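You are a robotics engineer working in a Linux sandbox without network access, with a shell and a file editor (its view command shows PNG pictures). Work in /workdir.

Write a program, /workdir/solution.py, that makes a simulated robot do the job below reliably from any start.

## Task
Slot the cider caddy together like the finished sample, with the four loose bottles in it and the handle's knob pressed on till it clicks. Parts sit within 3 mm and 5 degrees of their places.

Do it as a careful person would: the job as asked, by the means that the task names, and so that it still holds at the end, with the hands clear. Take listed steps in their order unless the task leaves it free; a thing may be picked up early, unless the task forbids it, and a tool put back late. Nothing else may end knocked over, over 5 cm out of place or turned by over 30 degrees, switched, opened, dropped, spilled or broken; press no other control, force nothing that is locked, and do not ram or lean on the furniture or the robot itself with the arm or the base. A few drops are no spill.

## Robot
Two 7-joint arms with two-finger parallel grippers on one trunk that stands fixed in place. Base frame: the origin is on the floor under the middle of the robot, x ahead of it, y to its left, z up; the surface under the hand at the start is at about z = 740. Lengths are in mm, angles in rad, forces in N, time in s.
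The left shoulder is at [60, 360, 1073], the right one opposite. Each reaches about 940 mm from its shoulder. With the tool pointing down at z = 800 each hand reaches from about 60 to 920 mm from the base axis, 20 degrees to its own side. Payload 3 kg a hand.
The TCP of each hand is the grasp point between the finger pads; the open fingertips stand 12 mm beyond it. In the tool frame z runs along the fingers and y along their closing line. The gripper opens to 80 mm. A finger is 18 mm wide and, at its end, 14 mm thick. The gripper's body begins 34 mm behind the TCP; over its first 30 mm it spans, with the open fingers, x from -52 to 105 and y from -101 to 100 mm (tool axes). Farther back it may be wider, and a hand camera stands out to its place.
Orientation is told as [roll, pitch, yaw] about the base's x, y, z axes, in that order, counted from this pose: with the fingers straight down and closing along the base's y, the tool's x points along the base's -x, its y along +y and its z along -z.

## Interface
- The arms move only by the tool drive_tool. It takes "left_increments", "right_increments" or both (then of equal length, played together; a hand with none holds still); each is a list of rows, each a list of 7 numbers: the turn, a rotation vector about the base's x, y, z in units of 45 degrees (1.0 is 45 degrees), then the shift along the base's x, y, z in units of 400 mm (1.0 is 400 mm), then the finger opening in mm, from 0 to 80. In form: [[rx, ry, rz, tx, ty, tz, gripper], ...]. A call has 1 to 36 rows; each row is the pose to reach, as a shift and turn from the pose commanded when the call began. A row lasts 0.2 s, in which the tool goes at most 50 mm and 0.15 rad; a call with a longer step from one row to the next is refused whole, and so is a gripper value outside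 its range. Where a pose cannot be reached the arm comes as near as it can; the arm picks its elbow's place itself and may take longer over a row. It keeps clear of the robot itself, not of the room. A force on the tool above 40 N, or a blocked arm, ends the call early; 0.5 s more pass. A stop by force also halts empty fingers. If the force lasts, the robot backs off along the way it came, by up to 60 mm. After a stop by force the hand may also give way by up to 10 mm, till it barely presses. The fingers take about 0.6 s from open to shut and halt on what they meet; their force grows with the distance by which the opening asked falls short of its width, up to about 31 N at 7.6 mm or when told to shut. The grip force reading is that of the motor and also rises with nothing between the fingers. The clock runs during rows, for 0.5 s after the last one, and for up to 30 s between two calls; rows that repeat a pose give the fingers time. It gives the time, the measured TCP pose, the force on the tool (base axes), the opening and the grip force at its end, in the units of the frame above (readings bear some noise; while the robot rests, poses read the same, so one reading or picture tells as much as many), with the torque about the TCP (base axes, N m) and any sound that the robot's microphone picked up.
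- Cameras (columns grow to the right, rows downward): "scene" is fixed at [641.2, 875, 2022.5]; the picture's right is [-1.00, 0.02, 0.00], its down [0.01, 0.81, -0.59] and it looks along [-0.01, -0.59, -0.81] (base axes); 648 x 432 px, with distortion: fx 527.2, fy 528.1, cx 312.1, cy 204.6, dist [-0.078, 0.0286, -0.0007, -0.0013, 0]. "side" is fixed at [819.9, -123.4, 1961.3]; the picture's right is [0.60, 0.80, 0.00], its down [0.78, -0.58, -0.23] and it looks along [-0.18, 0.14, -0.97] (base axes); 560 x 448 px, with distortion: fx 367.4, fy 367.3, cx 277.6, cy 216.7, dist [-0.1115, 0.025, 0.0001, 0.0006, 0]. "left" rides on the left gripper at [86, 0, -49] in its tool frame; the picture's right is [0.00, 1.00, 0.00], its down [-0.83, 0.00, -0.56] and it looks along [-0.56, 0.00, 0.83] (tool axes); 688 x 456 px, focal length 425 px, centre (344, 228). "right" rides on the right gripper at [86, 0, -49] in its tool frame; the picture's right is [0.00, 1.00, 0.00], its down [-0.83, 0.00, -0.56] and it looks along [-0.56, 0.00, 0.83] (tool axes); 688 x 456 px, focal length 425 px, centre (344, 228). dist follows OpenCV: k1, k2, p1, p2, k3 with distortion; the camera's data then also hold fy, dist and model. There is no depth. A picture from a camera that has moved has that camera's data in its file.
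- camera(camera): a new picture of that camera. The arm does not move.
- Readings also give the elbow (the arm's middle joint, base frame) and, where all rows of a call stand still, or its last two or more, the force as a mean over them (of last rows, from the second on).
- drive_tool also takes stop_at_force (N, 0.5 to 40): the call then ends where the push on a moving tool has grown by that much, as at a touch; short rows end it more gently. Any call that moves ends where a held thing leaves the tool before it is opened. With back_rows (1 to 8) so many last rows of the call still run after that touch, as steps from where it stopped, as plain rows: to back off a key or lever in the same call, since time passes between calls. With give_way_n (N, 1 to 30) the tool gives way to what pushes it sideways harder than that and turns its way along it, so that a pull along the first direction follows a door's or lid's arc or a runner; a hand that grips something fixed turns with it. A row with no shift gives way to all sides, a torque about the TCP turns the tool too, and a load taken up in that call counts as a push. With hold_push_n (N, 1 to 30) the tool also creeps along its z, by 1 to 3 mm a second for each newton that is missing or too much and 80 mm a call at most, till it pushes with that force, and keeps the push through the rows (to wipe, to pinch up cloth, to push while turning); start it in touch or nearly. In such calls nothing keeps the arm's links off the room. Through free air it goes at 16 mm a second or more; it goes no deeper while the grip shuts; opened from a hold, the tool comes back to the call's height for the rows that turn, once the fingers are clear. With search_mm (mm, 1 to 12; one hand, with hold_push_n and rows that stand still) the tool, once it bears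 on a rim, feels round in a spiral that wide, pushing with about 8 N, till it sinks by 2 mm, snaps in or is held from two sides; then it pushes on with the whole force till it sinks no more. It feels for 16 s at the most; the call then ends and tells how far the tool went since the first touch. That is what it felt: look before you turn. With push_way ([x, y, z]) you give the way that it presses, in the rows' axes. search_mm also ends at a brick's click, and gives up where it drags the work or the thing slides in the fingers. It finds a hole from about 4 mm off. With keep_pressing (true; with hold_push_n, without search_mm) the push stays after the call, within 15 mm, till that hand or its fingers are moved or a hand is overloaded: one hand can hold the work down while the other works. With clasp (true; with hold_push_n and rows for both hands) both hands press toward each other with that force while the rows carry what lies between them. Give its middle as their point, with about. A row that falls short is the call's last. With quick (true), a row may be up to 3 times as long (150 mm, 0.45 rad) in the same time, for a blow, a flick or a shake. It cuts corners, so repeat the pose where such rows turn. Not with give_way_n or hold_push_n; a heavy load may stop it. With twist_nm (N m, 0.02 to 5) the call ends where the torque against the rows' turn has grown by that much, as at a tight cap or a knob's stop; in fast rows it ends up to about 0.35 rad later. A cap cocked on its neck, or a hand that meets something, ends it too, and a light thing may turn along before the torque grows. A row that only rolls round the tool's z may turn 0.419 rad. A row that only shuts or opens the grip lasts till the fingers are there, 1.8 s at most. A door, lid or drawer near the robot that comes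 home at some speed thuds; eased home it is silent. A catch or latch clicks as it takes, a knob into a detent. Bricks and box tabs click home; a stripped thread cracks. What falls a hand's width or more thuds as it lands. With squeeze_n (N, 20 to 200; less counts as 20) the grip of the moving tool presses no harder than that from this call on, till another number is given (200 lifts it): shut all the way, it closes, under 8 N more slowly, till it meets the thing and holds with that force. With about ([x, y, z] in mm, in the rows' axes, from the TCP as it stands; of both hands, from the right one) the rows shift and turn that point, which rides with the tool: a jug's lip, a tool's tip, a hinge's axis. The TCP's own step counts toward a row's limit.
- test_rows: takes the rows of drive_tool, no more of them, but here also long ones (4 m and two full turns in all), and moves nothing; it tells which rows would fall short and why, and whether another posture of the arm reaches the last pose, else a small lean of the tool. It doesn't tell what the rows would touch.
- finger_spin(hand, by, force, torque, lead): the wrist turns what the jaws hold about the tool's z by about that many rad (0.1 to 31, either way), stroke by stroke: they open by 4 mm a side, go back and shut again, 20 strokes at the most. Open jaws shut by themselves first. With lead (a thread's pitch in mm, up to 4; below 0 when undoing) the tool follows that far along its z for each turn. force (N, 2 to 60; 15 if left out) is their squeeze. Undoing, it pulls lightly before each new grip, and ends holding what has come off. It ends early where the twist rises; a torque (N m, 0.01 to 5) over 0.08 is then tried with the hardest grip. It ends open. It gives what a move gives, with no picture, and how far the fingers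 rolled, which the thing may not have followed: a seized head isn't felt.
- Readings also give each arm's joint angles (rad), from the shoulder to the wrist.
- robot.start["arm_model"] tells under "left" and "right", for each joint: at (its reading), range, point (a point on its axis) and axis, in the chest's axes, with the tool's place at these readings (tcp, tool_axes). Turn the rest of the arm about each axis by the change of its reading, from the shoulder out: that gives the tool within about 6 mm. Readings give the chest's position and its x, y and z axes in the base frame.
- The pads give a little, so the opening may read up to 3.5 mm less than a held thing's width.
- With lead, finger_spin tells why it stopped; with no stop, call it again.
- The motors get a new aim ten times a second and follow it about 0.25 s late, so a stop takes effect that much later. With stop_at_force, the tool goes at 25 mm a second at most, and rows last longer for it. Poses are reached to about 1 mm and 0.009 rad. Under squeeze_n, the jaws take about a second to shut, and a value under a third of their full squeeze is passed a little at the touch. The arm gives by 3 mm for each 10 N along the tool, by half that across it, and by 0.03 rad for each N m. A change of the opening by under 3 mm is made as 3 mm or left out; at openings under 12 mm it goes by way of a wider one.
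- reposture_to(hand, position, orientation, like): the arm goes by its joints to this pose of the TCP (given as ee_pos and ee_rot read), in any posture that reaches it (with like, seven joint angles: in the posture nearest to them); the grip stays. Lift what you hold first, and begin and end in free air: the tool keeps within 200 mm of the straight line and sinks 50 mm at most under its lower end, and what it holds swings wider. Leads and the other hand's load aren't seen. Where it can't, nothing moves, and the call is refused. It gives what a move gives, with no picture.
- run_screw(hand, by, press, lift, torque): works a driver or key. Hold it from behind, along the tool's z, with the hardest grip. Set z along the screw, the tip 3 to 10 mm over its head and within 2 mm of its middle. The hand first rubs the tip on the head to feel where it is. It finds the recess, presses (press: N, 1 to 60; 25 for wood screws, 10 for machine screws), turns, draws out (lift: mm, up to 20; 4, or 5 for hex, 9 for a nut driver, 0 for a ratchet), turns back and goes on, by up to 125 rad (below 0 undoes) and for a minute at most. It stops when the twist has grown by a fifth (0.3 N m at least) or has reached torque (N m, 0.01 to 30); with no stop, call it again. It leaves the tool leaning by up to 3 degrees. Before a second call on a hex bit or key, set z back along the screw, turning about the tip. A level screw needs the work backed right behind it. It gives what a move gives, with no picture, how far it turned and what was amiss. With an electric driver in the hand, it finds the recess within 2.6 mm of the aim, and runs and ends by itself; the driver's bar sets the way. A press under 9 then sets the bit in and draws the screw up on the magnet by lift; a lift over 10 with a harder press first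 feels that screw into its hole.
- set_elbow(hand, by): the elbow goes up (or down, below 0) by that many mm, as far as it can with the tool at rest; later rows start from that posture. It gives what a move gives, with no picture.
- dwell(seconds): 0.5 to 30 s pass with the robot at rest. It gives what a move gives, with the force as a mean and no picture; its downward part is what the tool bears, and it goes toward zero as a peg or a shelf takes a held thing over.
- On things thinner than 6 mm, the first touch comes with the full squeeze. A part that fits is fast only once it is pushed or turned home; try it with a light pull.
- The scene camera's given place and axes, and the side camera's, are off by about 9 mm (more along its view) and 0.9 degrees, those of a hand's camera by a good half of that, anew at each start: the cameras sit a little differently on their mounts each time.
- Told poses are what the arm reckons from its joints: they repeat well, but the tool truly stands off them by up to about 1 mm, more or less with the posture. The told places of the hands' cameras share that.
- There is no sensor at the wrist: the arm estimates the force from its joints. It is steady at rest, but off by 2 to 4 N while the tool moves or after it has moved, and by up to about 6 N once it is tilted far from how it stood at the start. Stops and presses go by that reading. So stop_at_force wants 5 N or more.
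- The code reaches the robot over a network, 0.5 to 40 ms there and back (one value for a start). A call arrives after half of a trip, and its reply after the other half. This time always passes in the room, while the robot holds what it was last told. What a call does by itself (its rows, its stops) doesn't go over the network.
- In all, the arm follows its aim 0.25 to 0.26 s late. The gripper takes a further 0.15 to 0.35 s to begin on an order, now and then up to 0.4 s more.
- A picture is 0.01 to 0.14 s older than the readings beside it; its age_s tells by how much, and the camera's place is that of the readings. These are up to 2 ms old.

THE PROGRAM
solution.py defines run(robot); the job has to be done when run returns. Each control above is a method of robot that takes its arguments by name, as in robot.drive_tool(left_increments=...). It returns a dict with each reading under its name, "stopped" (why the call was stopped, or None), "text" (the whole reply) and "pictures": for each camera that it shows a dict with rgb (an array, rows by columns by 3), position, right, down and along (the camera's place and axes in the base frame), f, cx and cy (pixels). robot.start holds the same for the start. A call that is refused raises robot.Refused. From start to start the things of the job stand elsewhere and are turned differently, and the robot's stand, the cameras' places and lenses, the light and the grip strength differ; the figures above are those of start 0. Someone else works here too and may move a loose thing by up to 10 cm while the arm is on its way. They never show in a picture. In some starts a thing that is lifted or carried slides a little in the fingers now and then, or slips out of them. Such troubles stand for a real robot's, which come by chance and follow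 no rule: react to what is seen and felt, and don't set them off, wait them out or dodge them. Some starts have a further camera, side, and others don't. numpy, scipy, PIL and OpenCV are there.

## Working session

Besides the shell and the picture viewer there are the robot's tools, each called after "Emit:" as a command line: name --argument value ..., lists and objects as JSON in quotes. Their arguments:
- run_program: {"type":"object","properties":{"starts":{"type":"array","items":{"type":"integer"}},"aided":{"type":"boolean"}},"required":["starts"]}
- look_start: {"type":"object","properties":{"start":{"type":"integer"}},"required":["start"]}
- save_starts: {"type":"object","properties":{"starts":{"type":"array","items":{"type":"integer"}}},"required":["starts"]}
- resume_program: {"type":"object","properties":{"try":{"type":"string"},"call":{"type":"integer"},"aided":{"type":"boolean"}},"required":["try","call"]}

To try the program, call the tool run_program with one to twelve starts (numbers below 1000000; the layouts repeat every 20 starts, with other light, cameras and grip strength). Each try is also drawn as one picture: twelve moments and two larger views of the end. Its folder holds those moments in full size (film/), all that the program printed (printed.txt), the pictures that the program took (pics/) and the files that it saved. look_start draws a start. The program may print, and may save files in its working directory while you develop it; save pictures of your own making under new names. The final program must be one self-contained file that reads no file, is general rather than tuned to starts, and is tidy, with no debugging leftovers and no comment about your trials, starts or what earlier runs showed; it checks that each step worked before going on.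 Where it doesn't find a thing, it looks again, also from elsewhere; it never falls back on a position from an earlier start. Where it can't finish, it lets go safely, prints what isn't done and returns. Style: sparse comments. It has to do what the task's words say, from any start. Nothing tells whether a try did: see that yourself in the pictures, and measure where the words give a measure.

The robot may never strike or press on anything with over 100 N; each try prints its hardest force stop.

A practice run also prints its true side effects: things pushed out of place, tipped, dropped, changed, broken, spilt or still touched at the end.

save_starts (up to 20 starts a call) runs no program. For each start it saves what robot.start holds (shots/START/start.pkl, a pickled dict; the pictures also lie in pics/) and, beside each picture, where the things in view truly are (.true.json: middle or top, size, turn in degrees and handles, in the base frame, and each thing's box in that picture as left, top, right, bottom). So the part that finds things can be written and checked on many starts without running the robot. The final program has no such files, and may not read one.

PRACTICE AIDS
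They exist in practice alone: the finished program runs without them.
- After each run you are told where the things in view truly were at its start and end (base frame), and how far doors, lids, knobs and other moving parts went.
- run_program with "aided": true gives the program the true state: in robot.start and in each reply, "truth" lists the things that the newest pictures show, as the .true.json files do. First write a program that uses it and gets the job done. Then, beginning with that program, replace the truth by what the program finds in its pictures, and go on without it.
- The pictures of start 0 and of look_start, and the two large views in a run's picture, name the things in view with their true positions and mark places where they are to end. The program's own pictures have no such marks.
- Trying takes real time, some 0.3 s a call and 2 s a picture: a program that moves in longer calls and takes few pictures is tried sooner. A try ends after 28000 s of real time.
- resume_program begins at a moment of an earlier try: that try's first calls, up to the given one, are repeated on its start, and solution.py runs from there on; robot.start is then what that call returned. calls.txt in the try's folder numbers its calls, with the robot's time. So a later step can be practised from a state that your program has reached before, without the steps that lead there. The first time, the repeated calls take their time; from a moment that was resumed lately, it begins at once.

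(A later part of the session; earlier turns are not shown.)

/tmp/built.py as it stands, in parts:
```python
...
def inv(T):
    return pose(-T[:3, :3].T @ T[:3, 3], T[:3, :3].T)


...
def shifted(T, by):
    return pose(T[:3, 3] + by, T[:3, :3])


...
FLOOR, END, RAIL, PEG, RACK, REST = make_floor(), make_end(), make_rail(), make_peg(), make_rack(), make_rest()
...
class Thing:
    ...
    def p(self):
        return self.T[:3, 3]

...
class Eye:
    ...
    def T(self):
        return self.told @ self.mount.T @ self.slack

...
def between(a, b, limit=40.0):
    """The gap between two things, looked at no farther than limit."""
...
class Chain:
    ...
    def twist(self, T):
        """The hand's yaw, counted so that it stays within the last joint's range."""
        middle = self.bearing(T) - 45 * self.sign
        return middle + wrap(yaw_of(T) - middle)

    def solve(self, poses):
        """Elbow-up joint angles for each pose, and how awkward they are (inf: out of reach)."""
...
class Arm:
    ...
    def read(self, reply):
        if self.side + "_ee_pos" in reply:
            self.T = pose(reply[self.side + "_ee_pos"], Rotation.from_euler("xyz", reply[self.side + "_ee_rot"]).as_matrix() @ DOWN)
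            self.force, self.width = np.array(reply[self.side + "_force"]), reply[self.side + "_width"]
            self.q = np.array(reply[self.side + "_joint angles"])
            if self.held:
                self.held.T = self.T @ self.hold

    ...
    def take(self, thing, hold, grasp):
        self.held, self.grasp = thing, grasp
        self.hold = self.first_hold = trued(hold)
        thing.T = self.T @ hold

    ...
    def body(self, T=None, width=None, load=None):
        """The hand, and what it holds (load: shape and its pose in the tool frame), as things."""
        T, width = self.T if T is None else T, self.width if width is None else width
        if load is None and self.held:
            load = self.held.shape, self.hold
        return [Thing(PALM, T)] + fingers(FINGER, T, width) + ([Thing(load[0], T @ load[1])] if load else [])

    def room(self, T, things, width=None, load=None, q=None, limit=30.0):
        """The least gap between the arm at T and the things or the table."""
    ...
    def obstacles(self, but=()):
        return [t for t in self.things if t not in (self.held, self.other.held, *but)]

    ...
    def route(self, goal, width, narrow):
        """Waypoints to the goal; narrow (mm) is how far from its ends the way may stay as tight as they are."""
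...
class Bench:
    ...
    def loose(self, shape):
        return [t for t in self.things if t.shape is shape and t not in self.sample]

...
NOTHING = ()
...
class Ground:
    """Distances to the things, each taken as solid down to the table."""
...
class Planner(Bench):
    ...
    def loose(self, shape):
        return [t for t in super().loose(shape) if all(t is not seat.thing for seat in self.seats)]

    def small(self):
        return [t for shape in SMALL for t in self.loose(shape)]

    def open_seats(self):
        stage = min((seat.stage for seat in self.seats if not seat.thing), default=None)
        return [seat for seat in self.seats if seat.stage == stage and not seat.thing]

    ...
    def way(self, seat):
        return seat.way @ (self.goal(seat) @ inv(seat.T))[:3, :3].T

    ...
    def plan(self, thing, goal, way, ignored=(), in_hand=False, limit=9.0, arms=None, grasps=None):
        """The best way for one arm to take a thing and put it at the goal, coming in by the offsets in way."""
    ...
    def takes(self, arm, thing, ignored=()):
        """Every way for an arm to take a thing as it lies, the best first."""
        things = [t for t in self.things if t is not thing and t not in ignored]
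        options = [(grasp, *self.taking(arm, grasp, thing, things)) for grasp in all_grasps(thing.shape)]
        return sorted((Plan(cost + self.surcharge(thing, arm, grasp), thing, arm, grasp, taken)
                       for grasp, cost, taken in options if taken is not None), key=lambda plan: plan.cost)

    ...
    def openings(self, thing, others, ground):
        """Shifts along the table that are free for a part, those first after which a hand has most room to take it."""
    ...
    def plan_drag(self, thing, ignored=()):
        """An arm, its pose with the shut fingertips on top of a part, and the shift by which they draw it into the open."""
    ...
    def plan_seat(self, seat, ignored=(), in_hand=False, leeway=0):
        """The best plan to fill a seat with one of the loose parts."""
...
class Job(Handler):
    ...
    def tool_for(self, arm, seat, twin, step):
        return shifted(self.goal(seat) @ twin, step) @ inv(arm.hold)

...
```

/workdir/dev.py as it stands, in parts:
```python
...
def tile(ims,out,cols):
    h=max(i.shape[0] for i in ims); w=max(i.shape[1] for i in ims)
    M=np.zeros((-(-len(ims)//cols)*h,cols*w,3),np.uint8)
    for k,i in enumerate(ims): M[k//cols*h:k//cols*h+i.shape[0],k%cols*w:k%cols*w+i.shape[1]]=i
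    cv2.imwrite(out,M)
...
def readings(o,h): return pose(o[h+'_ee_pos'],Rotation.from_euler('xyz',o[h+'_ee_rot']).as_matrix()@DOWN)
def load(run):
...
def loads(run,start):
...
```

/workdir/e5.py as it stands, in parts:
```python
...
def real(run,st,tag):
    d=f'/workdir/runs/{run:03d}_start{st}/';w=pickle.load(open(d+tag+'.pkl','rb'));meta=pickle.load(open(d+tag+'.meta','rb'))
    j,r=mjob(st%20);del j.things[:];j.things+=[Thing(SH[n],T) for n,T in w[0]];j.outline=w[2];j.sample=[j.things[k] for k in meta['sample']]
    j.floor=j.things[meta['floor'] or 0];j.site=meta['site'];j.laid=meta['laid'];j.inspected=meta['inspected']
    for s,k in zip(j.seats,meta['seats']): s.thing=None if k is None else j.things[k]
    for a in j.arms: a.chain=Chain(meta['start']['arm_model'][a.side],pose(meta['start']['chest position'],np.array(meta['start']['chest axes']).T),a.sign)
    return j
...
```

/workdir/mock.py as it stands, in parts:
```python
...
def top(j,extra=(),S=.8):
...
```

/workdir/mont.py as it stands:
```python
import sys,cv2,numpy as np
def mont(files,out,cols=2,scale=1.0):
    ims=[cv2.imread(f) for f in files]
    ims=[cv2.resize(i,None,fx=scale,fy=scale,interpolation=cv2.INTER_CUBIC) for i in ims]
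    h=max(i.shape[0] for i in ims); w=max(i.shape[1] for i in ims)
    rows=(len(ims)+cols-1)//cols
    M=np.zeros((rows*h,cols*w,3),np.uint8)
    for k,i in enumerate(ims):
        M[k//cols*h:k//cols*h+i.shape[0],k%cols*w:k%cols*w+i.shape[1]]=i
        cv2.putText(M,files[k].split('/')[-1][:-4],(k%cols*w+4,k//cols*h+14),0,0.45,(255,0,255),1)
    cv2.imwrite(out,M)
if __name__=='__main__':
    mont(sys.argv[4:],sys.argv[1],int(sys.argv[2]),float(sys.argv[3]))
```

```bash
cd /workdir && cat > x2.py <<'EOF'
from e5 import *
log=pickle.load(open('runs/022_start8/log.pkl','rb'))
j=real(22,8,'s18');a=j.right;seat=j.open_seats()[0];plan=j.plan_seat(seat);print(plan.cost,plan.grasp.T[:3,2],plan.thing.p)
a.read(log[611][2]);j.left.read(log[611][2]);a.aim=a.T;print('q',a.q,a.chain.solve([a.T])[0][0],a.chain.solve([a.T])[1])
t=plan.thing;t.T=t.T@plan.taken;a.take(t,inv(plan.grasp.T),plan.grasp)
goal=j.tool_for(a,seat,plan.put,j.way(seat)[0]);print('goal',goal[:3,3],goal[:3,2],a.chain.twist(goal),a.chain.twist(a.T),a.chain.solve([goal]))
for nar in (0,110,260):
    t0=time.time();r=a.route(goal,a.width,nar);print(nar,r and [T[:3,3].round() for T in r],time.time()-t0)
print('room',a.room(goal,a.obstacles(),q=a.chain.solve([goal])[0][0]),a.room(a.T,a.obstacles(),q=a.q))
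for z in (20,40,60,80,100,130): print(z,a.chain.solve([shifted(goal,z*Z)])[1],a.room(shifted(goal,z*Z),a.obstacles()))
cv2.imwrite('v/a.png',top(j,S=.55))
log=pickle.load(open('runs/022_start5/log.pkl','rb'))
for k in range(778,796):
    n,kw,o=log[k]
    if n=='drive_tool':
        h='left' if 'left_increments' in kw else 'right';print(k,h,readings(o,h)[:3,3],readings(o,h)[:3,2],o[h+'_joint angles'],o['text'][:200] if 'short' in o['text'] or 'reach' in o['text'] else '',np.array(kw[h+'_increments'][-1])[3:6]*400)
    elif n!='camera': print(k,n,o and o['text'][:100])
EOF
python3 x2.py
```

```text
2.556958600799452 [ 0.  0. -1.] [ 660.29 -523.23  740.01]
q [ 0.4   0.55 -0.72  1.92  0.47  0.85 -0.33] [-0.48  0.44  0.22  1.93 -0.13  0.79  0.06] [0.]
goal [723.44  41.16 989.97] [ 0.  0. -1.] 66.73062634894778 -13.579099744600498 (array([[ 0.3 ,  0.92,  0.46,  0.94, -0.37,  1.35, -0.49]]), array([1.44]))
0 None 4.678574800491333
110 None 8.202636480331421
260 None 7.801291465759277
room 6.432510557602381 30.0
20 [1.62] 6.444909492441081
40 [1.86] 6.5
60 [inf] 8.75
80 [inf] 14.198775355946957
100 [inf] 22.007248307448243
130 [inf] 30.0
778 test_rows every row is in reach
779 right [ 289.8 -609.8 1129.4] [ 0. -0. -1.] [-1.646, -0.899, 0.632, 2.534, 0.485, 1.417, -1.299]  [-262.62 -301.21  286.61]
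780 reposture_to time_s: 1365.2
left_ee_pos: [290.5, 609.8, 1130.3]
left_ee_rot: [-0.004, 0.004, 0.0]
left_force: [0.
781 test_rows every row is in reach
782 left [ 519.5 -259.8  827.4] [ 0.28  0.2  -0.94] [0.777, 1.101, 0.403, 1.037, -0.784, 1.178, -1.192]  [ 229.17 -870.02 -302.86]
784 left [ 530.  -252.8  794.2] [ 0.28  0.19 -0.94] [0.766, 1.155, 0.387, 1.021, -0.791, 1.126, -1.196]  [ 10.22   7.11 -32.99]
786 left [ 533.  -251.8  784.8] [ 0.27  0.19 -0.94] [0.77, 1.187, 0.386, 0.984, -0.784, 1.131, -1.211]  [  3.97   2.68 -15.15]
787 left [ 519.9 -259.4  827.1] [ 0.27  0.19 -0.94] [0.775, 1.1, 0.4, 1.037, -0.768, 1.173, -1.203]  [-13.43  -9.64  47.19]
788 left [ 520.1 -259.6  999.3] [ 0.27  0.19 -0.94] [0.764, 0.913, 0.478, 0.944, -0.717, 1.436, -1.311]  [  0.    0.  172.9]
789 test_rows every row is in reach
790 left [ 290.9  611.6 1124.4] [ 0.    0.01 -1.  ] [-0.487, -0.726, -0.281, 2.569, -0.195, 1.278, -0.641]  [-229.57  871.44  125.11]
791 test_rows every row is in reach
792 right [ 474.4 -340.9  961.4] [-0.01 -0.   -1.  ] [0.457, -0.241, -0.422, 2.628, -0.147, 0.752, -2.416]  [ 184.48  268.49 -168.66]
793 right [ 542.2 -243.5  830.4] [-0.01 -0.01 -1.  ] [0.546, 0.312, -0.284, 2.402, 0.178, 0.454, -3.384]  [  67.31   97.96 -129.85]
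795 right [ 540.9 -243.1  796.4] [-0.01 -0.01 -1.  ] [0.534, 0.405, -0.257, 2.388, 0.25, 0.38, -3.437]  [ -0.49   0.26 -34.68]
```

```bash
cd /workdir && ls runs/022_start6/ runs/022_start6/pics | tail -12; tail -8 runs/022_start6/notes.txt | cut -c1-200; python3 mont.py v/a.png 2 0.9 runs/022_start6/pics/*7[4-7]_*.png
```

```text
294_right.json
294_right.png
297_right.json
297_right.png
302_left.json
302_left.png
305_left.json
305_left.png
312_right.json
312_right.png
315_right.json
315_right.png
  guess 0.5 0.23 -4.4 [531.35 -57.9  763.84] [-0.08 -0.97 -0.21]
  guess 0.49 0.14 -3.7 [ 535.75 -102.29  778.74] [-0.    0.96  0.28]
  guess 0.49 0.16 -3.3 [528.76 -58.26 770.93] [ 0.33  0.92 -0.21]
  guess 0.48 0.15 -7.8 [574.66 -83.87 770.04] [ 0.35 -0.92 -0.17]
  guess 0.44 0.13 -5.9 [546.5  -98.78 777.34] [-0.05 -0.94  0.33]
found end 0.96 [535.06 -65.62 771.18] [ 0.19  0.96 -0.21]
review rack 0.86/1331 rail 0.96/824 holder 0.84/379 bottle 0.84/469 peg 0.97/472 end 0.97/1689
--- step 8 call 280 pic 78 cpu 65
```

View /workdir/v/a.png

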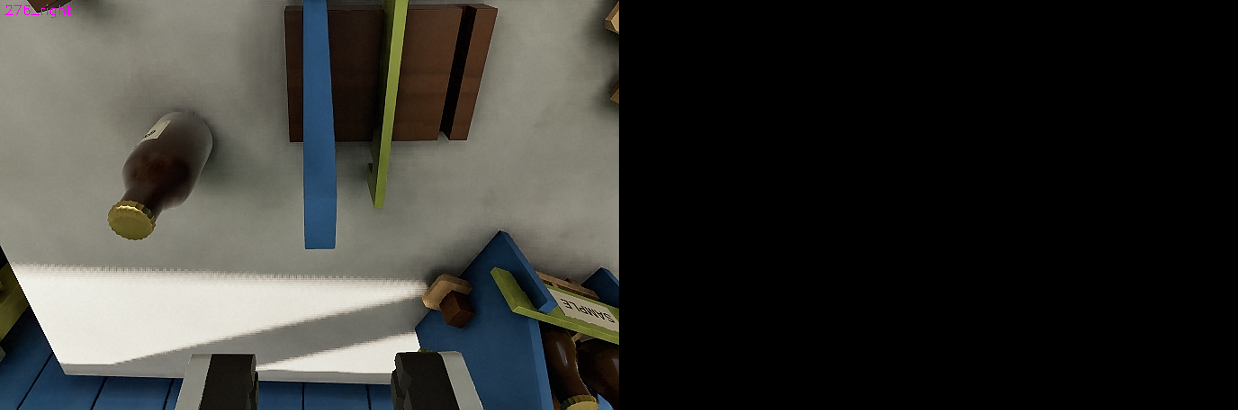

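```bash
cd /workdir && python3 - <<'EOF'
from dev import *
log,pics=loads(22,6)
tile([cv2.resize(pics[k]['rgb'][...,::-1],None,fx=.8,fy=.8) for k in (72,75,76,77)],'v/a.png',2)
EOF
cat > x3.py <<'EOF'
from e5 import *
j=real(22,6,'s08');seat=[s for s in j.open_seats()][0];t=j.loose(END)[0];print(t.T,t.lowest)
print([(x.name,round(between(t,x),1)) for x in j.things if x is not t and between(t,x)<30])
for a in j.arms:
    ps=j.takes(a,t);print(a.side,[(round(p.cost,1),p.grasp.T[:3,3].round().tolist(),p.grasp.width) for p in ps[:5]])
    ps=j.takes(a,t,[x for x in j.things if x is not t]);print(' free',a.side,[(round(p.cost,1),p.grasp.T[:3,3].round().tolist(),p.grasp.width) for p in ps[:5]])
print(j.plan_drag(t))
print(len(j.openings(t,[x for x in j.things if x is not t],Ground([x for x in j.things if x is not t]))))
EOF
python3 x3.py
```

```text
[[  -0.88    0.07   -0.46  581.8 ]
 [  -0.43    0.28    0.86 -152.71]
 [   0.19    0.96   -0.21  792.7 ]
 [   0.      0.      0.      1.  ]] 741.6304707501843
[('floor', np.float64(0.0)), ('rack', np.float64(0.3)), ('rail', np.float64(17.1)), ('holder', np.float64(0.5)), ('bottle', np.float64(18.7))]
left []
 free left [(np.float64(4.5), [-0.0, -11.0, 169.0], 69), (np.float64(4.6), [-0.0, -12.0, 163.0], 69), (np.float64(5.9), [-0.0, -11.0, 169.0], 69)]
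right []
 free right [(np.float64(4.2), [-0.0, -11.0, 169.0], 69), (np.float64(4.6), [-0.0, -12.0, 163.0], 69), (np.float64(5.7), [-0.0, -11.0, 169.0], 69)]
None
0
```

View /workdir/v/a.png

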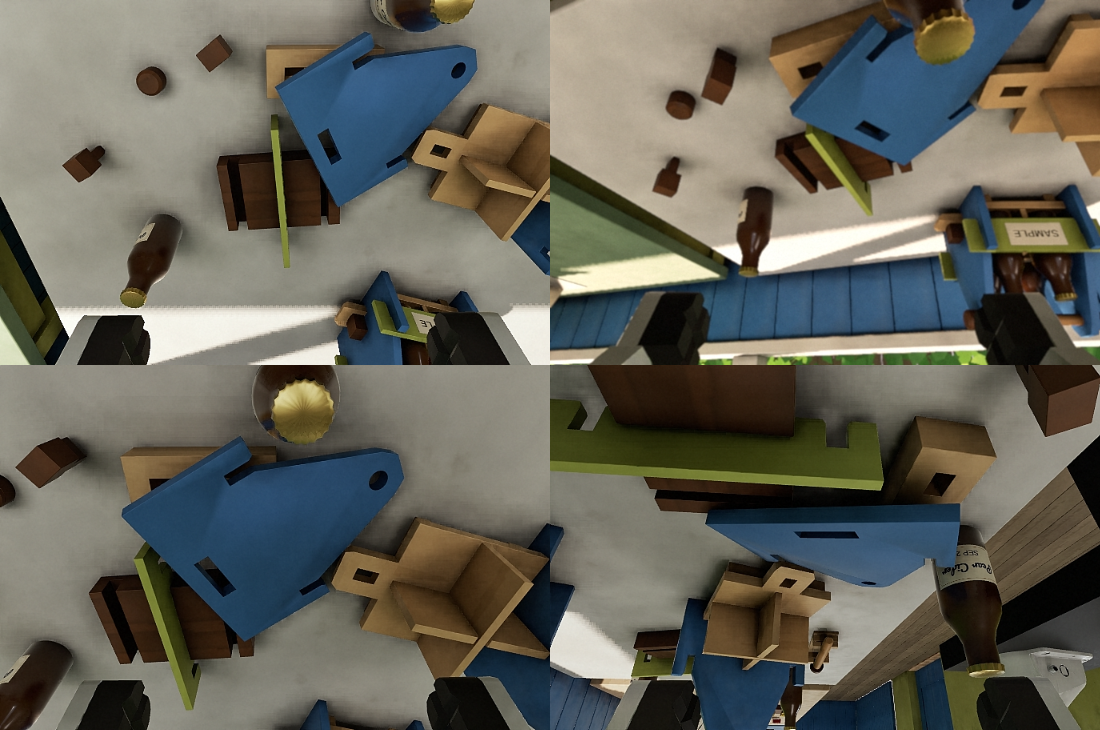

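```bash
cd /workdir && cat > x3.py <<'EOF'
from e5 import *
j=real(22,6,'s08');seat=[s for s in j.open_seats()][0];t=j.loose(END)[0]
oth=[x for x in j.things if x is not t]
for a in j.arms[1:]:
    for p in j.takes(a,t,oth):
        tool=t.T@p.taken@p.grasp.T
        print(tool[:3,3],tool[:3,2],tool[:3,0],[(x.name,round(float(a.room(tool,[x],p.grasp.opening,NOTHING)),1)) for x in oth if a.room(tool,[x],p.grasp.opening,NOTHING)<a.room(tool,[],p.grasp.opening,NOTHING) or between(a.body(tool,80,NOTHING)[0],x)<5],a.room(tool,[],80,NOTHING))
    print(len(j.takes(a,t,j.small())))
o2=[x for x in oth if x not in j.small()]
print(j.openings(t,o2,Ground(o2))[:5]);r=j.plan_drag(t,j.small());print(r and (r[0].side,r[1][:3,3],r[2]))
EOF
python3 x3.py
```

```text
[504.5   -4.17 767.21] [-0.23  0.03 -0.97] [ 0.41 -0.9  -0.13] [('lower divider', -2.8), ('bottle', -13.8)] 4.168886075906812
[507.25  -8.98 769.19] [-0.35  0.34 -0.87] [-0.31  0.84  0.45] [('floor', -0.8), ('lower divider', -3.3), ('bottle', -13.9)] 4.807294752987559
[504.5   -4.17 767.21] [-0.23  0.03 -0.97] [-0.41  0.9   0.13] [('lower divider', -3.2), ('bottle', -13.8)] 4.168886075906812
0
[]
None
```

```bash
cd /workdir && cat ts.py | head -30; for s in 8 9 10 11; do python3 ts.py runs/022_start$s 2>&1 | tail -8; done; grep -B6 -A12 "^load lower divider 0.06" runs/022_start10/notes.txt | cut -c1-150; grep -B7 -A6 "^load peg 0.15" runs/022_start11/notes.txt | cut -c1-150
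```

```text
# ts.py rundirs: true slide of held things in the tool frame, jumps between consecutive calls in free air
from dev import *
for d in sys.argv[1:]:
    if not os.path.exists(d+'/log.pkl'): continue
    log=pickle.load(open(d+'/log.pkl','rb'));cur={};out=[]
    for k,(n,kw,o) in enumerate(log):
        if not o or 'left_width' not in o or not o.get('truth'): continue
        for h in('left','right'):
            T=readings(o,h);held=o[h+'_gripper_force']>15 and o[h+'_width']>3
            if held and h not in cur:
                t=min(o['truth'],key=lambda t:norm(np.array(t['centre'])-T[:3,3])-{'caddy end':85,'caddy handle':80,'caddy floor':75,'pear cider bottle':50}.get(t['name'],20));cur[h]=[t['name'],apply(inv(T),np.array(t['centre'],float)),t['tilt'],k]
            elif held:
                c=[(apply(inv(T),np.array(t['centre'],float))-cur[h][1],t) for t in o['truth'] if t['name']==cur[h][0]]
                if not c: continue
                m,t=min(c,key=lambda c:norm(c[0]))
                if norm(m)<40:
                    if norm(m)>2.3 and 'stop_at_force' not in kw: out.append('%s@%d+%d %s world%s t%d>%d'%(t['name'].split()[-1][:3],cur[h][3],k-cur[h][3],np.round(m,1),np.round(T[:3,:3]@m,1),cur[h][2],t['tilt']))
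                    cur[h][1]=cur[h][1]+m;cur[h][2]=t['tilt']
            elif h in cur: cur.pop(h)
    if out: print(d[5:],*out,sep='\n   ')
022_start8
   bot@669+1 [-2.7 -0.3 13.6] world[ -0.9   0.1 -13.8] t0>0
022_start9
   rai@494+3 [ 0.6 -0.3  3.8] world[-1.   0.7 -3.7] t1>4
022_start10
   end@667+1 [-26.3   0.4  30.1] world[ -0.1   0.3 -40. ] t0>0
022_start11
   end@398+3 [ 0.1 -0.3  5.6] world[-0.2 -0.3 -5.6] t0>0
   peg@530+3 [1.2 0.6 2.3] world[ 1.4 -1.  -2. ] t90>48
   end@669+1 [-10.6  -0.2  38.1] world[  0.1  -0.3 -39.6] t0>0
   end@669+3 [-1.1  1.4  9.7] world[ 1.7  1.2 -9.6] t0>0
   end@669+10 [-1.9 -1.7 -1.2] world[-2.  -1.9  0.6] t0>0
grip lower divider 7.9 [ 0.25  0.83  0.38 -0.01 -0.   -0.01]
watch 0.90 floor 0.93/468 [-0.   0.2 -0.2  0.  -0.  -0.1]
load lower divider 0.0 0.93/168 [ 0.02 -0.09  0.18 -0.07  0.09 -0.09] [0.93 0.86 0.47 0.47]
watch 0.90 floor 0.92/460 [-0.  0. -0.  0. -0. -0.]
load lower divider 0.0 0.98/170 [ 0.   -0.14 -0.2  -0.1   0.08 -0.09] [0.98]
watch 0.88 floor 0.91/456 [-0.2 -0.1  0.1  0.   0.   0. ]
load lower divider 0.06 0.77/119 [ 0.01 -0.12 -7.2  -0.05  0.04 -0.09] [0.71 0.65 0.7  0.71 0.55 0.55]
pushed False [-0.8  0.9  3.1] [ 1.6 -3.6 -0.7] -6.935977496442569
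watch 0.85 floor 0.90/503 [ 0.4  0.   0.   0.   0.  -0. ] lower divider 0.79/258 [0.4 0.1 0.1 0.  0.  0.1]
placed lower divider [0.12 0.13] [ 0.06  0.02  0.09 -0.02  0.03  0.12]
--- step 5 call 173 pic 46 cpu 47
fill upper divider right 4.3 [42.  0. 53.] [ 0.  0. -1.]
spot upper divider [ 0.83 87.  ] [ 1.18  0.04  0.03 -0.01 -0.   -0.  ]
spot upper divider [ 0.99 72.  ] [-0.1  -0.21  0.06 -0.    0.    0.  ]
grip upper divider 7.9 [-0.03  0.41 -0.49  0.01  0.   -0.  ]
watch 0.87 floor 0.91/489 [-0.8  0.2  0.5  0.   0.   0. ]
load upper divider 0.0 0.97/180 [-0.57 -0.32  0.83 -0.26  0.11  0.09] [0.97]
watch 0.89 floor 0.91/453 [ 0.1 -0.2  0.5  0.   0.  -0. ]
load upper divider 0.0 0.96/177 [-0.55 -0.36  0.85 -0.3   0.09  0.07] [0.96]
watch 0.89 floor 0.81/228 [-0.7  0.2  0.  -0.  -0.1 -0.3] floor 0.81/228 [-0.7  0.2  0.  -0.  -0.1 -0.3] lower divider 0.84/57 [-0.9  0.6  0.1  0.1 -0
review floor 0.81/228 lower divider 0.84/57 upper divider 0.94/126 end 0.93/189 end 0.93/649 peg 0.00/0 rack 0.86/1315 rail 0.85/647 peg 0.89/463
--- step 14 call 520 pic 128 cpu 114
shift peg [444.  52. 740.] [0. 0. 1.] right 7.292745887975137
spot peg [ 0.98 64.  ] [-0.31 -0.17 -0.62 -0.    0.   -0.  ]
spot peg [ 0.98 64.  ] [-0.15  0.23 -0.03  0.    0.    0.  ]
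grip peg 25.4 [-0.47  0.69  0.69 -0.    0.   -0.01]
load peg 0.15 0.90/117 [-0.03 -4.73  0.12 -4.93  0.17 -0.12] [0.38 0.29 0.39 0.03 0.75 0.75]
spot peg [  1. 142.] [ 0.43 -0.11 -0.62 -0.01 -0.    0.01]
--- step 15 call 546 pic 134 cpu 122
fill peg left 7.5 [ 0.    9.43 47.06] [-0.   -0.86 -0.52]
spot peg [ 1. 92.] [ 0.19  0.02  0.45  0.    0.   -0.  ]
spot peg [ 1. 92.] [-0.07  0.59 -0.16  0.   -0.   -0.01]
grip peg 25.4 [-0.25 -0.25 -0.06 -0.   -0.   -0.  ]
```

```bash
cd /workdir && ls && wc -l src/*.py && cat bexp.sh && cat p.py && cat exp.py && cat hooks.py
```

```text
bexp.sh
dev.py
e1.py
e2.py
e3.py
e4.py
e5.py
e6.py
ek.py
er.py
ev.py
ev.sh
exp.py
exp_base.py
hooks.py
lab.pkl
lay.py
mkres.py
mkworlds.py
mock.py
mont.py
p.py
pics
q.py
q2.py
rect.py
res.pkl
runs
rw.py
shots
solution.py
src
src_019
src_020
src_021
src_022
start0
sum.sh
t.py
t1.py
t2.py
t2b.py
t2c.py
t3.py
t4.py
t5.py
t6.py
t7.py
t8.py
t9.py
tc.py
td.py
te.py
tf.py
tl.py
tq.py
tq2.py
tr.py
ts.py
v
wa.py
wb.py
worlds
worlds.txt
ws
wv.py
x1.py
x2.py
x3.py
   241 src/a_geometry.py
    70 src/b_parts.py
    26 src/c0_colour.py
   243 src/c_vision.py
   221 src/d_search.py
   362 src/e_arm.py
   156 src/f_bench.py
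   545 src/g_plan.py
   742 src/h_job.py
     8 src/z_note.py
  2614 total
cd /workdir; cat src/*.py exp.py hooks.py > solution.py
import re
def sub(f,a,b,n=1):
    s=open(f).read()
    assert s.count(a)>=1,(f,a)
    assert n==0 or s.count(a)==n,(f,a,s.count(a))
    open(f,'w').write(s.replace(a,b))
def cut(f,a,b,new):
    s=open(f).read();i=s.index(a);j=s.index(b,i) if b else len(s)
    open(f,'w').write(s[:i]+new+s[j:])
G='/workdir/src/g_plan.py';H='/workdir/src/h_job.py';E_='/workdir/src/e_arm.py';F='/workdir/src/f_bench.py';D='/workdir/src/d_search.py';C='/workdir/src/c_vision.py';B='/workdir/src/b_parts.py';A='/workdir/src/a_geometry.py'
INJECT={FLOOR:.15,LOWER:.2,UPPER:.2,END:.2,RAIL:.2,PEG:.15,BOTTLE:.15,HANDLE:.35,KNOB:.35}


import pickle as _pk, time as _time, traceback as _tb
class _Log:
    def __init__(s,r): s._r=r; s.start=r.start; s.Refused=r.Refused; s.log=[('start',{},s._slim(r.start))]; s.pics=0
    def _slim(s,o): return {k:(v if k!='pictures' else {c:{a:b for a,b in p.items() if a!='rgb'} for c,p in v.items()}) for k,v in o.items()}
    def __getattr__(s,n):
        def f(**k):
            try: o=getattr(s._r,n)(**k)
            except s.Refused as e:
                s.log.append((n,dict(k,why=str(e)),None)); raise
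            s.log.append((n,k,s._slim(o)))
            if n=='camera': s.pics+=1
            elif n!='test_rows':
                ex=[(x+' '+str(o[x]))[:150] for x in o if not x.startswith(('left_','right_','chest')) and 'joints allow' not in x and x not in('stopped','text','time_s','truth','pictures','arm_model','stops so far') and 'changed by as much' not in str(o[x])]
                if ex: note('  REPLY',len(s.log)-1,ex)
            return o
        return f
_SH={s.name:s for s in (FLOOR,END,RAIL,PEG,RACK,REST,LOWER,UPPER,HOLDER,KNOB,HANDLE,BOTTLE)}
def dump(b,tag):
    r=b.left.robot;ix=lambda t:None if t is None else b.things.index(t)
    _pk.dump(([(t.name,t.T) for t in b.things],{a.side:a.mount.T for a in b.arms},b.outline),open(tag+'.pkl','wb'))
    _pk.dump(dict(calls=len(r.log)-1+_BASE[0],start={k:r.start[k] for k in('arm_model','chest position','chest axes')},floor=ix(b.floor),site=b.site,laid=b.laid,inspected=b.inspected,
        slide=[(ix(t),T) for t,T in b.to_slide.items()],seats=[ix(s.thing) for s in b.seats],sample=[ix(t) for t in b.sample],
        arms=[(a.aim,a.opening,a.T,a.width,a.q) for a in b.arms]),open(tag+'.meta','wb'))
_BASE=[0]
def restore(robot,state):
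    (th,ms,ol),meta=state;_BASE[0]=meta['calls']
    robot.start={**meta['start'],**{k:v for k,v in robot.start.items() if k!='arm_model'}}
    for h in('left','right'): robot.start.setdefault(h+'_ee_pos',[0,0,0]);robot.start.setdefault(h+'_ee_rot',[0,0,0]);robot.start.setdefault(h+'_force',[0,0,0]);robot.start.setdefault(h+'_width',0);robot.start.setdefault(h+'_joint angles',[0]*7)
    b=Job(robot);b.things+=[Thing(_SH[n],np.array(T)) for n,T in th];b.outline=np.array(ol,np.float32);b.sample=[b.things[k] for k in meta['sample']]
    for a,(aim,op,T,w,q) in zip(b.arms,meta['arms']): a.mount.T=np.array(ms[a.side]);a.opening=op;a.aim=np.array(aim);a.T=np.array(T);a.width=w;a.q=np.array(q)
    b.floor=b.things[meta.get('floor') or 0];b.site=None if meta['site'] is None else np.array(meta['site']);b.laid=meta['laid'];b.inspected=meta['inspected']
    b.to_slide={b.things[k]:np.array(T) for k,T in meta['slide']}
    for s,k in zip(b.seats,meta['seats']): s.thing=None if k is None else b.things[k]
    return b
_advance=Job.advance;_STEP=[0]
def _adv(b):
    r=b.left.robot;_STEP[0]+=1
    if not (b.left.held or b.right.held): dump(b,'s%02d'%_STEP[0])
    note('--- step',_STEP[0],'call',len(r.log)-1+_BASE[0],'pic',r.pics,'cpu',round(_time.process_time()))
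    return _advance(b)
Job.advance=_adv
_snap=Arm.snap
def _sn(a):
    v=_snap(a);v.pic=a.robot.pics-1;return v
Arm.snap=_sn
_hunt=Handler.hunt;_HN=[0]
def _h(b,thing,views,area):
    _HN[0]+=1;note('hunt',_HN[0],thing.name,thing.middle,'pics',[v.pic for v in views],'call',len(b.left.robot.log)-1+_BASE[0])
    _pk.dump(dict(thing=(thing.name,thing.T),things=[(t.name,t.T) for t in b.things],pics=[v.pic for v in views],area=area,mounts={a.side:a.mount.T for a in b.arms},outline=b.outline,
        hunches=[b.goal(s) for s in b.open_seats() if s.shape is thing.shape]),open('h%02d.pkl'%_HN[0],'wb'))
    return _hunt(b,thing,views,area)
Handler.hunt=_h
_move=Arm.move;_DROPPED=set();_RNG=[None]
def _mv(a,*w,speed=36.0,opening=None):
    P=globals().get('INJECT',{})
    if a.held and speed==30 and a.held not in _DROPPED and P:
        if _RNG[0] is None: _RNG[0]=np.random.default_rng(int(_time.time()*1000)%2**31)
        _DROPPED.add(a.held)
        if _RNG[0].random()<P.get(a.held.shape,0):
            poses=a.paced(w,speed);k=int(_RNG[0].uniform(.05,1)*len(poses));t=a.held
            if k>0: a.drive(poses[:k])
            note('INJECT',t.name,t.middle,'low',round(t.lowest-TABLE),'call',len(a.robot.log)-1+_BASE[0])
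            a.held=None;a.opening=min(80,a.width+12);a.drive((poses[k:]+poses[-1:]*3)[:3])
            raise Slipped(t)
    return _move(a,*w,speed=speed,opening=opening)
Arm.move=_mv
_init=Trouble.__init__
def _tinit(s,*a):
    Exception.__init__(s,*a);note('  raise',*a,[f.name for f in _tb.extract_stack()[-7:-1]])
Trouble.__init__=_tinit
_run=run
def run(robot):
    r=_Log(robot);NOTE_FILE[0]=open('notes.txt','w')
    try: _run(r)
    except Exception: print(_tb.format_exc()[-900:])
    finally: _pk.dump(r.log,open('log.pkl','wb'));_pk.dump(_WS,open('ws.pkl','wb'))
_WS=[]
def _rec(name):
    f=getattr(Handler,name)
    def w(b,x,views,*rest):
        ix=lambda t:b.things.index(t) if t in b.things else None;arm=x if isinstance(x,Arm) else b.left
        _WS.append(dict(f=name,call=len(b.left.robot.log)-1+_BASE[0],side=arm.side,pics=[v.pic for v in views],things=[(t.name,t.T) for t in b.things],mounts={a.side:a.mount.T for a in b.arms},
            floor=ix(b.floor),seats=[ix(s.thing) for s in b.seats],held=ix(arm.held),hold=arm.hold,first=[arm.first_hold],thing=ix(x),extra={ix(t):s for t,s in (rest and rest[0] or {}).items()},grasp=arm.grasp and (arm.grasp.T,arm.grasp.width)))
        return f(b,x,views,*rest)
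    setattr(Handler,name,w)
for _n in('watch','watch_load','spot_check'): _rec(_n)
```

```bash
cd /workdir && cat src/a_geometry.py src/b_parts.py
```

```text
"""Slots the cider caddy together with two arms, guided by the hand cameras."""
import itertools
from collections import Counter
from contextlib import suppress

import cv2
import numpy as np
from scipy import ndimage
from scipy.sparse.csgraph import dijkstra
from scipy.spatial.transform import Rotation

TABLE = 740.0
X, Y, Z = np.eye(3)
DOWN = np.diag([-1.0, 1.0, -1.0])
rad = np.radians
norm = np.linalg.norm


# ---------------------------------------------------------------- poses

def pose(p=(0, 0, 0), R=None):
    T = np.eye(4)
    T[:3, 3] = p
    if R is not None:
        T[:3, :3] = R
    return T


def turn(v):
    return cv2.Rodrigues(np.asarray(v, float))[0]


def turn_of(R):
    return Rotation.from_matrix(R[:3, :3]).as_rotvec()


def spin(axis, degrees):
    return pose(R=turn(axis * rad(degrees)))


def at(x=0.0, y=0.0, z=0.0, yaw=0.0):
    return pose((x, y, z), turn(Z * rad(yaw)))


def inv(T):
    return pose(-T[:3, :3].T @ T[:3, 3], T[:3, :3].T)


def apply(T, points):
    return np.asarray(points, float) @ T[:3, :3].T + T[:3, 3]


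def shifted(T, by):
    return pose(T[:3, 3] + by, T[:3, :3])


def trued(T):
    return pose(T[:3, 3], turn(turn_of(T)))


def nudged(T, step):
    return trued(T @ pose(step[:3], turn(step[3:])))


def step_between(A, B):
    D = inv(A) @ B
    return np.r_[D[:3, 3], turn_of(D)]


def gap(A, B):
    step = step_between(A, B)
    return norm(step[:3]), np.degrees(norm(step[3:]))


def blend(A, B, share):
    R = turn(share * turn_of(B[:3, :3] @ A[:3, :3].T)) @ A[:3, :3]
    return pose(A[:3, 3] + share * (B[:3, 3] - A[:3, 3]), R)


def heading(T):
    return np.degrees(np.arctan2(T[1, 0], T[0, 0]))


def unit(v):
    return v / np.maximum(norm(v, axis=-1, keepdims=True), 1e-9)


def wrap(degrees, period=360):
    return (degrees + period / 2) % period - period / 2


# ---------------------------------------------------------------- solids

class Outline:
    """Signed distance to a polygon with holes, from a raster."""
    CELL, RIM = 0.25, 12.0

    def __init__(self, loops):
        self.low = loops[0].min(0) - self.RIM
        self.high = loops[0].max(0) + self.RIM
        size = ((self.high - self.low) / self.CELL).astype(int) + 2
        solid = np.zeros(size[::-1], np.uint8)
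        for k, loop in enumerate(loops):
            corners = np.round((loop - self.low) / self.CELL * 16).astype(np.int32)
            cv2.fillPoly(solid, [corners], int(k == 0), shift=4)
        outer, inner = (cv2.distanceTransform(m, cv2.DIST_L2, cv2.DIST_MASK_PRECISE) for m in (1 - solid, solid))
        self.field = np.where(solid, 1 - inner, outer) * self.CELL

    def distance(self, u, v):
        cu, cv = np.clip(u, self.low[0], self.high[0]), np.clip(v, self.low[1], self.high[1])
        d = self.field[((cv - self.low[1]) / self.CELL + 0.5).astype(int), ((cu - self.low[0]) / self.CELL + 0.5).astype(int)]
        out = np.hypot(u - cu, v - cv)
        return np.where(out > 0, np.maximum(np.hypot(d, out), out + self.RIM), d)


def oriented(loop, sign):
    loop = np.array(loop, float)
    area = np.sum(loop[:, 0] * np.roll(loop[:, 1], -1) - loop[:, 1] * np.roll(loop[:, 0], -1))
    return loop if area * sign > 0 else loop[::-1]


class Prism:
    """A polygon with holes, drawn out along one axis."""

    def __init__(self, colour, outline, axis, low, high, holes=()):
        self.colour, self.axis, self.low, self.high = colour, axis, low, high
        self.uv = [k for k in range(3) if k != axis]
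        loops = [oriented(outline, 1)] + [oriented(h, -1) for h in holes]
        self.outline = Outline(loops)
        self.edges, self.patches = [], []
        w = np.eye(3)[axis]
        for loop in loops:
            corners = np.zeros((len(loop), 3))
            corners[:, self.uv] = loop
            if loop is loops[0]:
                self.patches += [corners + low * w, corners + high * w]
                self.patches += [np.array([a + low * w, b + low * w, b + high * w, a + high * w])
                                 for a, b in zip(corners, np.roll(corners, -1, 0))]
            side = np.roll(loop, -1, 0) - loop
            normals = np.zeros_like(corners)
            normals[:, self.uv] = unit(side[:, ::-1] * [1, -1])
            for k, (a, b) in enumerate(zip(corners, np.roll(corners, -1, 0))):
                self.edges += [(a + low * w, b + low * w, normals[k], -w), (a + high * w, b + high * w, normals[k], w),
                               (a + low * w, a + high * w, normals[k], normals[k - 1])]

    def distance(self, p):
        flat = self.outline.distance(p[..., self.uv[0]], p[..., self.uv[1]])
        deep = np.abs(p[..., self.axis] - (self.low + self.high) / 2) - (self.high - self.low) / 2
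        return np.minimum(np.maximum(flat, deep), 0) + np.hypot(np.maximum(flat, 0), np.maximum(deep, 0))


class Lathe:
    """A profile of (radius, height) turned about z."""
    SIDES = 32

    def __init__(self, colour, profile):
        self.colour = colour
        profile = np.array(profile, float)
        self.outline = Outline([np.r_[profile, profile[::-1] * [-1, 1]]])
        side = np.diff(profile, axis=0)
        normals = unit(side[:, ::-1] * [1, -1])
        step = 2 * np.pi / self.SIDES

        def round_(q, k):
            return np.array([q[0] * np.cos(k * step), q[0] * np.sin(k * step), q[1]])

        self.edges = []
        self.patches = [np.array([round_(q, k) for k in range(0, self.SIDES, 2)]) for q in profile[1:-1]]
        self.patches += [np.array([round_(q, k) for q in profile] + [round_(q, k + self.SIDES / 2) for q in profile[::-1]])
                         for k in range(0, self.SIDES // 2, 2)]
        for k, j in itertools.product(range(self.SIDES), range(1, len(profile) - 1)):
            self.edges.append((round_(profile[j], k), round_(profile[j], k + 1),
                               round_(normals[j - 1], k + 0.5), round_(normals[j], k + 0.5)))
            if abs(normals[j][0]) > 0.1:
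                self.edges.append((round_(profile[j], k), round_(profile[j + 1], k),
                                   round_(normals[j], k - 0.5), round_(normals[j], k + 0.5)))

    def distance(self, p):
        return self.outline.distance(np.hypot(p[..., 0], p[..., 1]), p[..., 2])


def rectangle(u0, u1, v0, v1):
    return [(u0, v0), (u1, v0), (u1, v1), (u0, v1)]


def circle(u, v, radius):
    return [(u + radius * np.cos(a), v + radius * np.sin(a)) for a in np.arange(24) * np.pi / 12]


def mirrored(half):
    return half + [(-u, v) for u, v in half[::-1]]


def block(colour, x, y, z):
    return Prism(colour, rectangle(*x, *y), 2, *z)


class Shape:
    """Solids that move as one, with points along their edges and over their faces."""

    def __init__(self, name, solids, pitch=3.0, sheen=0.03):
        self.name, self.solids, self.sheen = name, solids, sheen
        self.round = isinstance(solids[0], Lathe)
        patches = [patch for solid in solids for patch in solid.patches]
        self.corners, self.cuts = np.concatenate(patches), np.cumsum([len(patch) for patch in patches])[:-1]
        rows = []
        for solid in solids:
            for a, b, n1, n2 in solid.edges:
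                count = max(1, int(norm(b - a) / pitch))
                rows += [np.r_[a + (b - a) * (k + 0.5) / count, unit(b - a), n1, n2, solid.colour] for k in range(count)]
        rows = np.array(rows)
        self.low, self.high = rows[:, :3].min(0), rows[:, :3].max(0)
        self.middle, self.radius = (self.low + self.high) / 2, norm(self.high - self.low) / 2
        rows = rows[self.distance(rows[:, :3] + 0.5 * unit(rows[:, 6:9] + rows[:, 9:12])) > 0.1]
        self.points, self.tangents, self.n1, self.n2 = (rows[:, k:k + 3] for k in (0, 3, 6, 9))
        self.colours = rows[:, 12].astype(int)
        self.crease = np.sum(self.n1 * self.n2, 1) < 0.8
        self.hull = self.points[np.unique(np.round(self.points / 6), axis=0, return_index=True)[1]]

    def distance(self, p):
        return np.min([solid.distance(p) for solid in self.solids], 0)

    def entry(self, eye, points, short=1.0):
        """Share of the way from the eye to each point at which this shape is met; inf where it is not."""
        way = points - eye
        length = norm(way, axis=1)
        with np.errstate(divide="ignore", invalid="ignore"):
            t0, t1 = (self.low - 0.2 - eye) / way, (self.high + 0.2 - eye) / way
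        t = np.maximum(np.minimum(t0, t1).max(1), 0)
        last = np.minimum(np.maximum(t0, t1).min(1), 1 - short / length)
        found = np.full(len(points), np.inf)
        live = np.flatnonzero(t < last)
        for _ in range(60):
            if not len(live):
                break
            d = self.distance(eye + way[live] * t[live, None])
            met = d < -0.2
            found[live[met]] = t[live[met]]
            t[live] += np.maximum(d + 0.3, 0.8) / length[live]
            live = live[~met & (t[live] < last[live])]
        return found


# ---------------------------------------------------------------- the kit (origins: middle of the foot)

GREY, WOOD, BLUE, GREEN, BROWN, GOLD, BLACK = range(7)
SHOULDER, BOARD_TOP = 65.9, 28.0
END_X, PEG_X, RAIL_Y, RAIL_Z, HOLE_Z, CELL = 72.3, 88.9, 69.2, 50.0, 180.0, 34.8


def make_floor():
    half = [(110, -22), (110, 22), (SHOULDER, 22), (SHOULDER, 64)]
    outline = [(SHOULDER, -64), (SHOULDER, -22)] + half
    holes = [rectangle(s * 78.1, s * 99.6, -6.6, 6.6) for s in (1, -1)]
    solids = [Prism(WOOD, mirrored(outline), 2, 16, BOARD_TOP, holes)]
    for s in (1, -1):
        solids.append(block(WOOD, (s * 42, s * 58), (-60, 60), (0, 16)))
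        solids.append(Prism(WOOD, [(s * 110, -22), (s * 116, -18), (s * 116, 18), (s * 110, 22)], 2, 18.5, 25.5))
    return Shape("floor", solids)


def make_end():
    half = [(88, 0), (88, 100), (76, 100), (73.9, 96), (73.9, 75), (64.7, 75), (64.7, 96), (22.3, 190), (13.3, 202.3)]
    return Shape("end", [Prism(BLUE, mirrored(half), 1, -6, 6, [rectangle(-22.7, 22.7, 15.4, 28.6), circle(0, HOLE_Z, 8.6)])])


def make_rail():
    half = [(65.5, 0), (65.5, 25), (79.1, 25), (79.1, 0), (98, 0), (98, 50)]
    return Shape("rail", [Prism(GREEN, mirrored(half), 1, -4, 4)])


def make_divider(name, flip):
    half = [(63, 0), (63, 60), (7, 60), (4.6, 56), (4.6, 30)]
    return Shape(name, [Prism(WOOD, [(u, 60 - v if flip else v) for u, v in mirrored(half)], 1, -4, 4)])


def make_peg():
    half = [(4, 0), (6, 5), (6, 25), (12.9, 25), (12.9, 52)]
    return Shape("peg", [Prism(BROWN, mirrored(half), 1, -10, 10)], 2.0)


def make_rack():
    walls = [(-75, -59.5), (-50.5, -4.5), (4.5, 48.5), (61.5, 75)]
    return Shape("rack", [block(BROWN, (-50, 50), (-75, 75), (0, 8))] + [block(BROWN, (-50, 50), w, (8, 28)) for w in walls])


def make_rest():
    posts = [block(WOOD, (x - 6, x + 6), (s * 8.8, s * 22), (5, 25)) for x in (-55, 55) for s in (1, -1)]
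    return Shape("rest", [block(WOOD, (-70, 70), (-22, 22), (0, 5))] + posts)


FLOOR, END, RAIL, PEG, RACK, REST = make_floor(), make_end(), make_rail(), make_peg(), make_rack(), make_rest()
LOWER, UPPER = make_divider("lower divider", False), make_divider("upper divider", True)
HOLDER = Shape("holder", [Prism(WOOD, rectangle(-60, 60, -25, 25), 2, 0, 30,
                                [rectangle(x - 11, x + 11, -6.6, 6.6) for x in (-30, 30)])])
KNOB = Shape("knob", [Lathe(BROWN, [(0, 16), (8.2, 16), (8.2, 0), (14, 0), (14, 18), (11, 21), (0, 21)])], 2.0)
HANDLE = Shape("handle", [Lathe(BROWN, [(0, 0), (11, 0), (14, 3), (14, 15.8), (0, 15.8)]),
                          Lathe(WOOD, [(0, 15.8), (8, 15.8), (8, 182), (5, 187), (0, 187)])], 2.5)
BOTTLE = Shape("bottle", [Lathe(BROWN, [(0, 0), (23.5, 0), (25.5, 3), (25.5, 72), (22.3, 84), (15.3, 98), (12.3, 110), (12, 126), (0, 126)]),
                          Lathe(GOLD, [(0, 126), (14, 126), (13.5, 132), (0, 132)])], sheen=0.25)

# The gripper, in the tool frame. A finger's pad lies at y = 0; BLIND is the room it may hide from the hand's camera.
FINGER = Shape("finger", [Prism(BLACK, [(0, 12), (14, 12), (14, -4), (24, -24), (24, -36), (9, -36), (8, -5), (0, -4)], 0, -9.5, 9.5)])
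BLIND = Shape("blind", [Prism(BLACK, [(-1, 13.5), (16, 13.5), (17, -4), (27, -24), (27, -40), (-1, -40)], 0, -11, 11)])
PALM = Shape("palm", [
    Prism(GREY, mirrored([(93, -34), (101, -44), (101, -112)]), 0, -21, 21),
    Prism(GREY, circle(0, 0, 47)[::2], 2, -250, -98), block(GREY, (-60, 30), (-92, 92), (-150, -108)),
    block(BLACK, (-52, -21), (-15, 15), (-85, -44)),
    Prism(BLACK, [(21, -88), (68, -66), (68, -54), (88, -40), (112, -68), (92, -88), (21, -104)], 1, -18, 18)])
PAD = 4.0
LENS = pose((86, 0, -48), turn([0, 0, np.pi / 2]) @ turn([-rad(34.2), 0, 0]))
```

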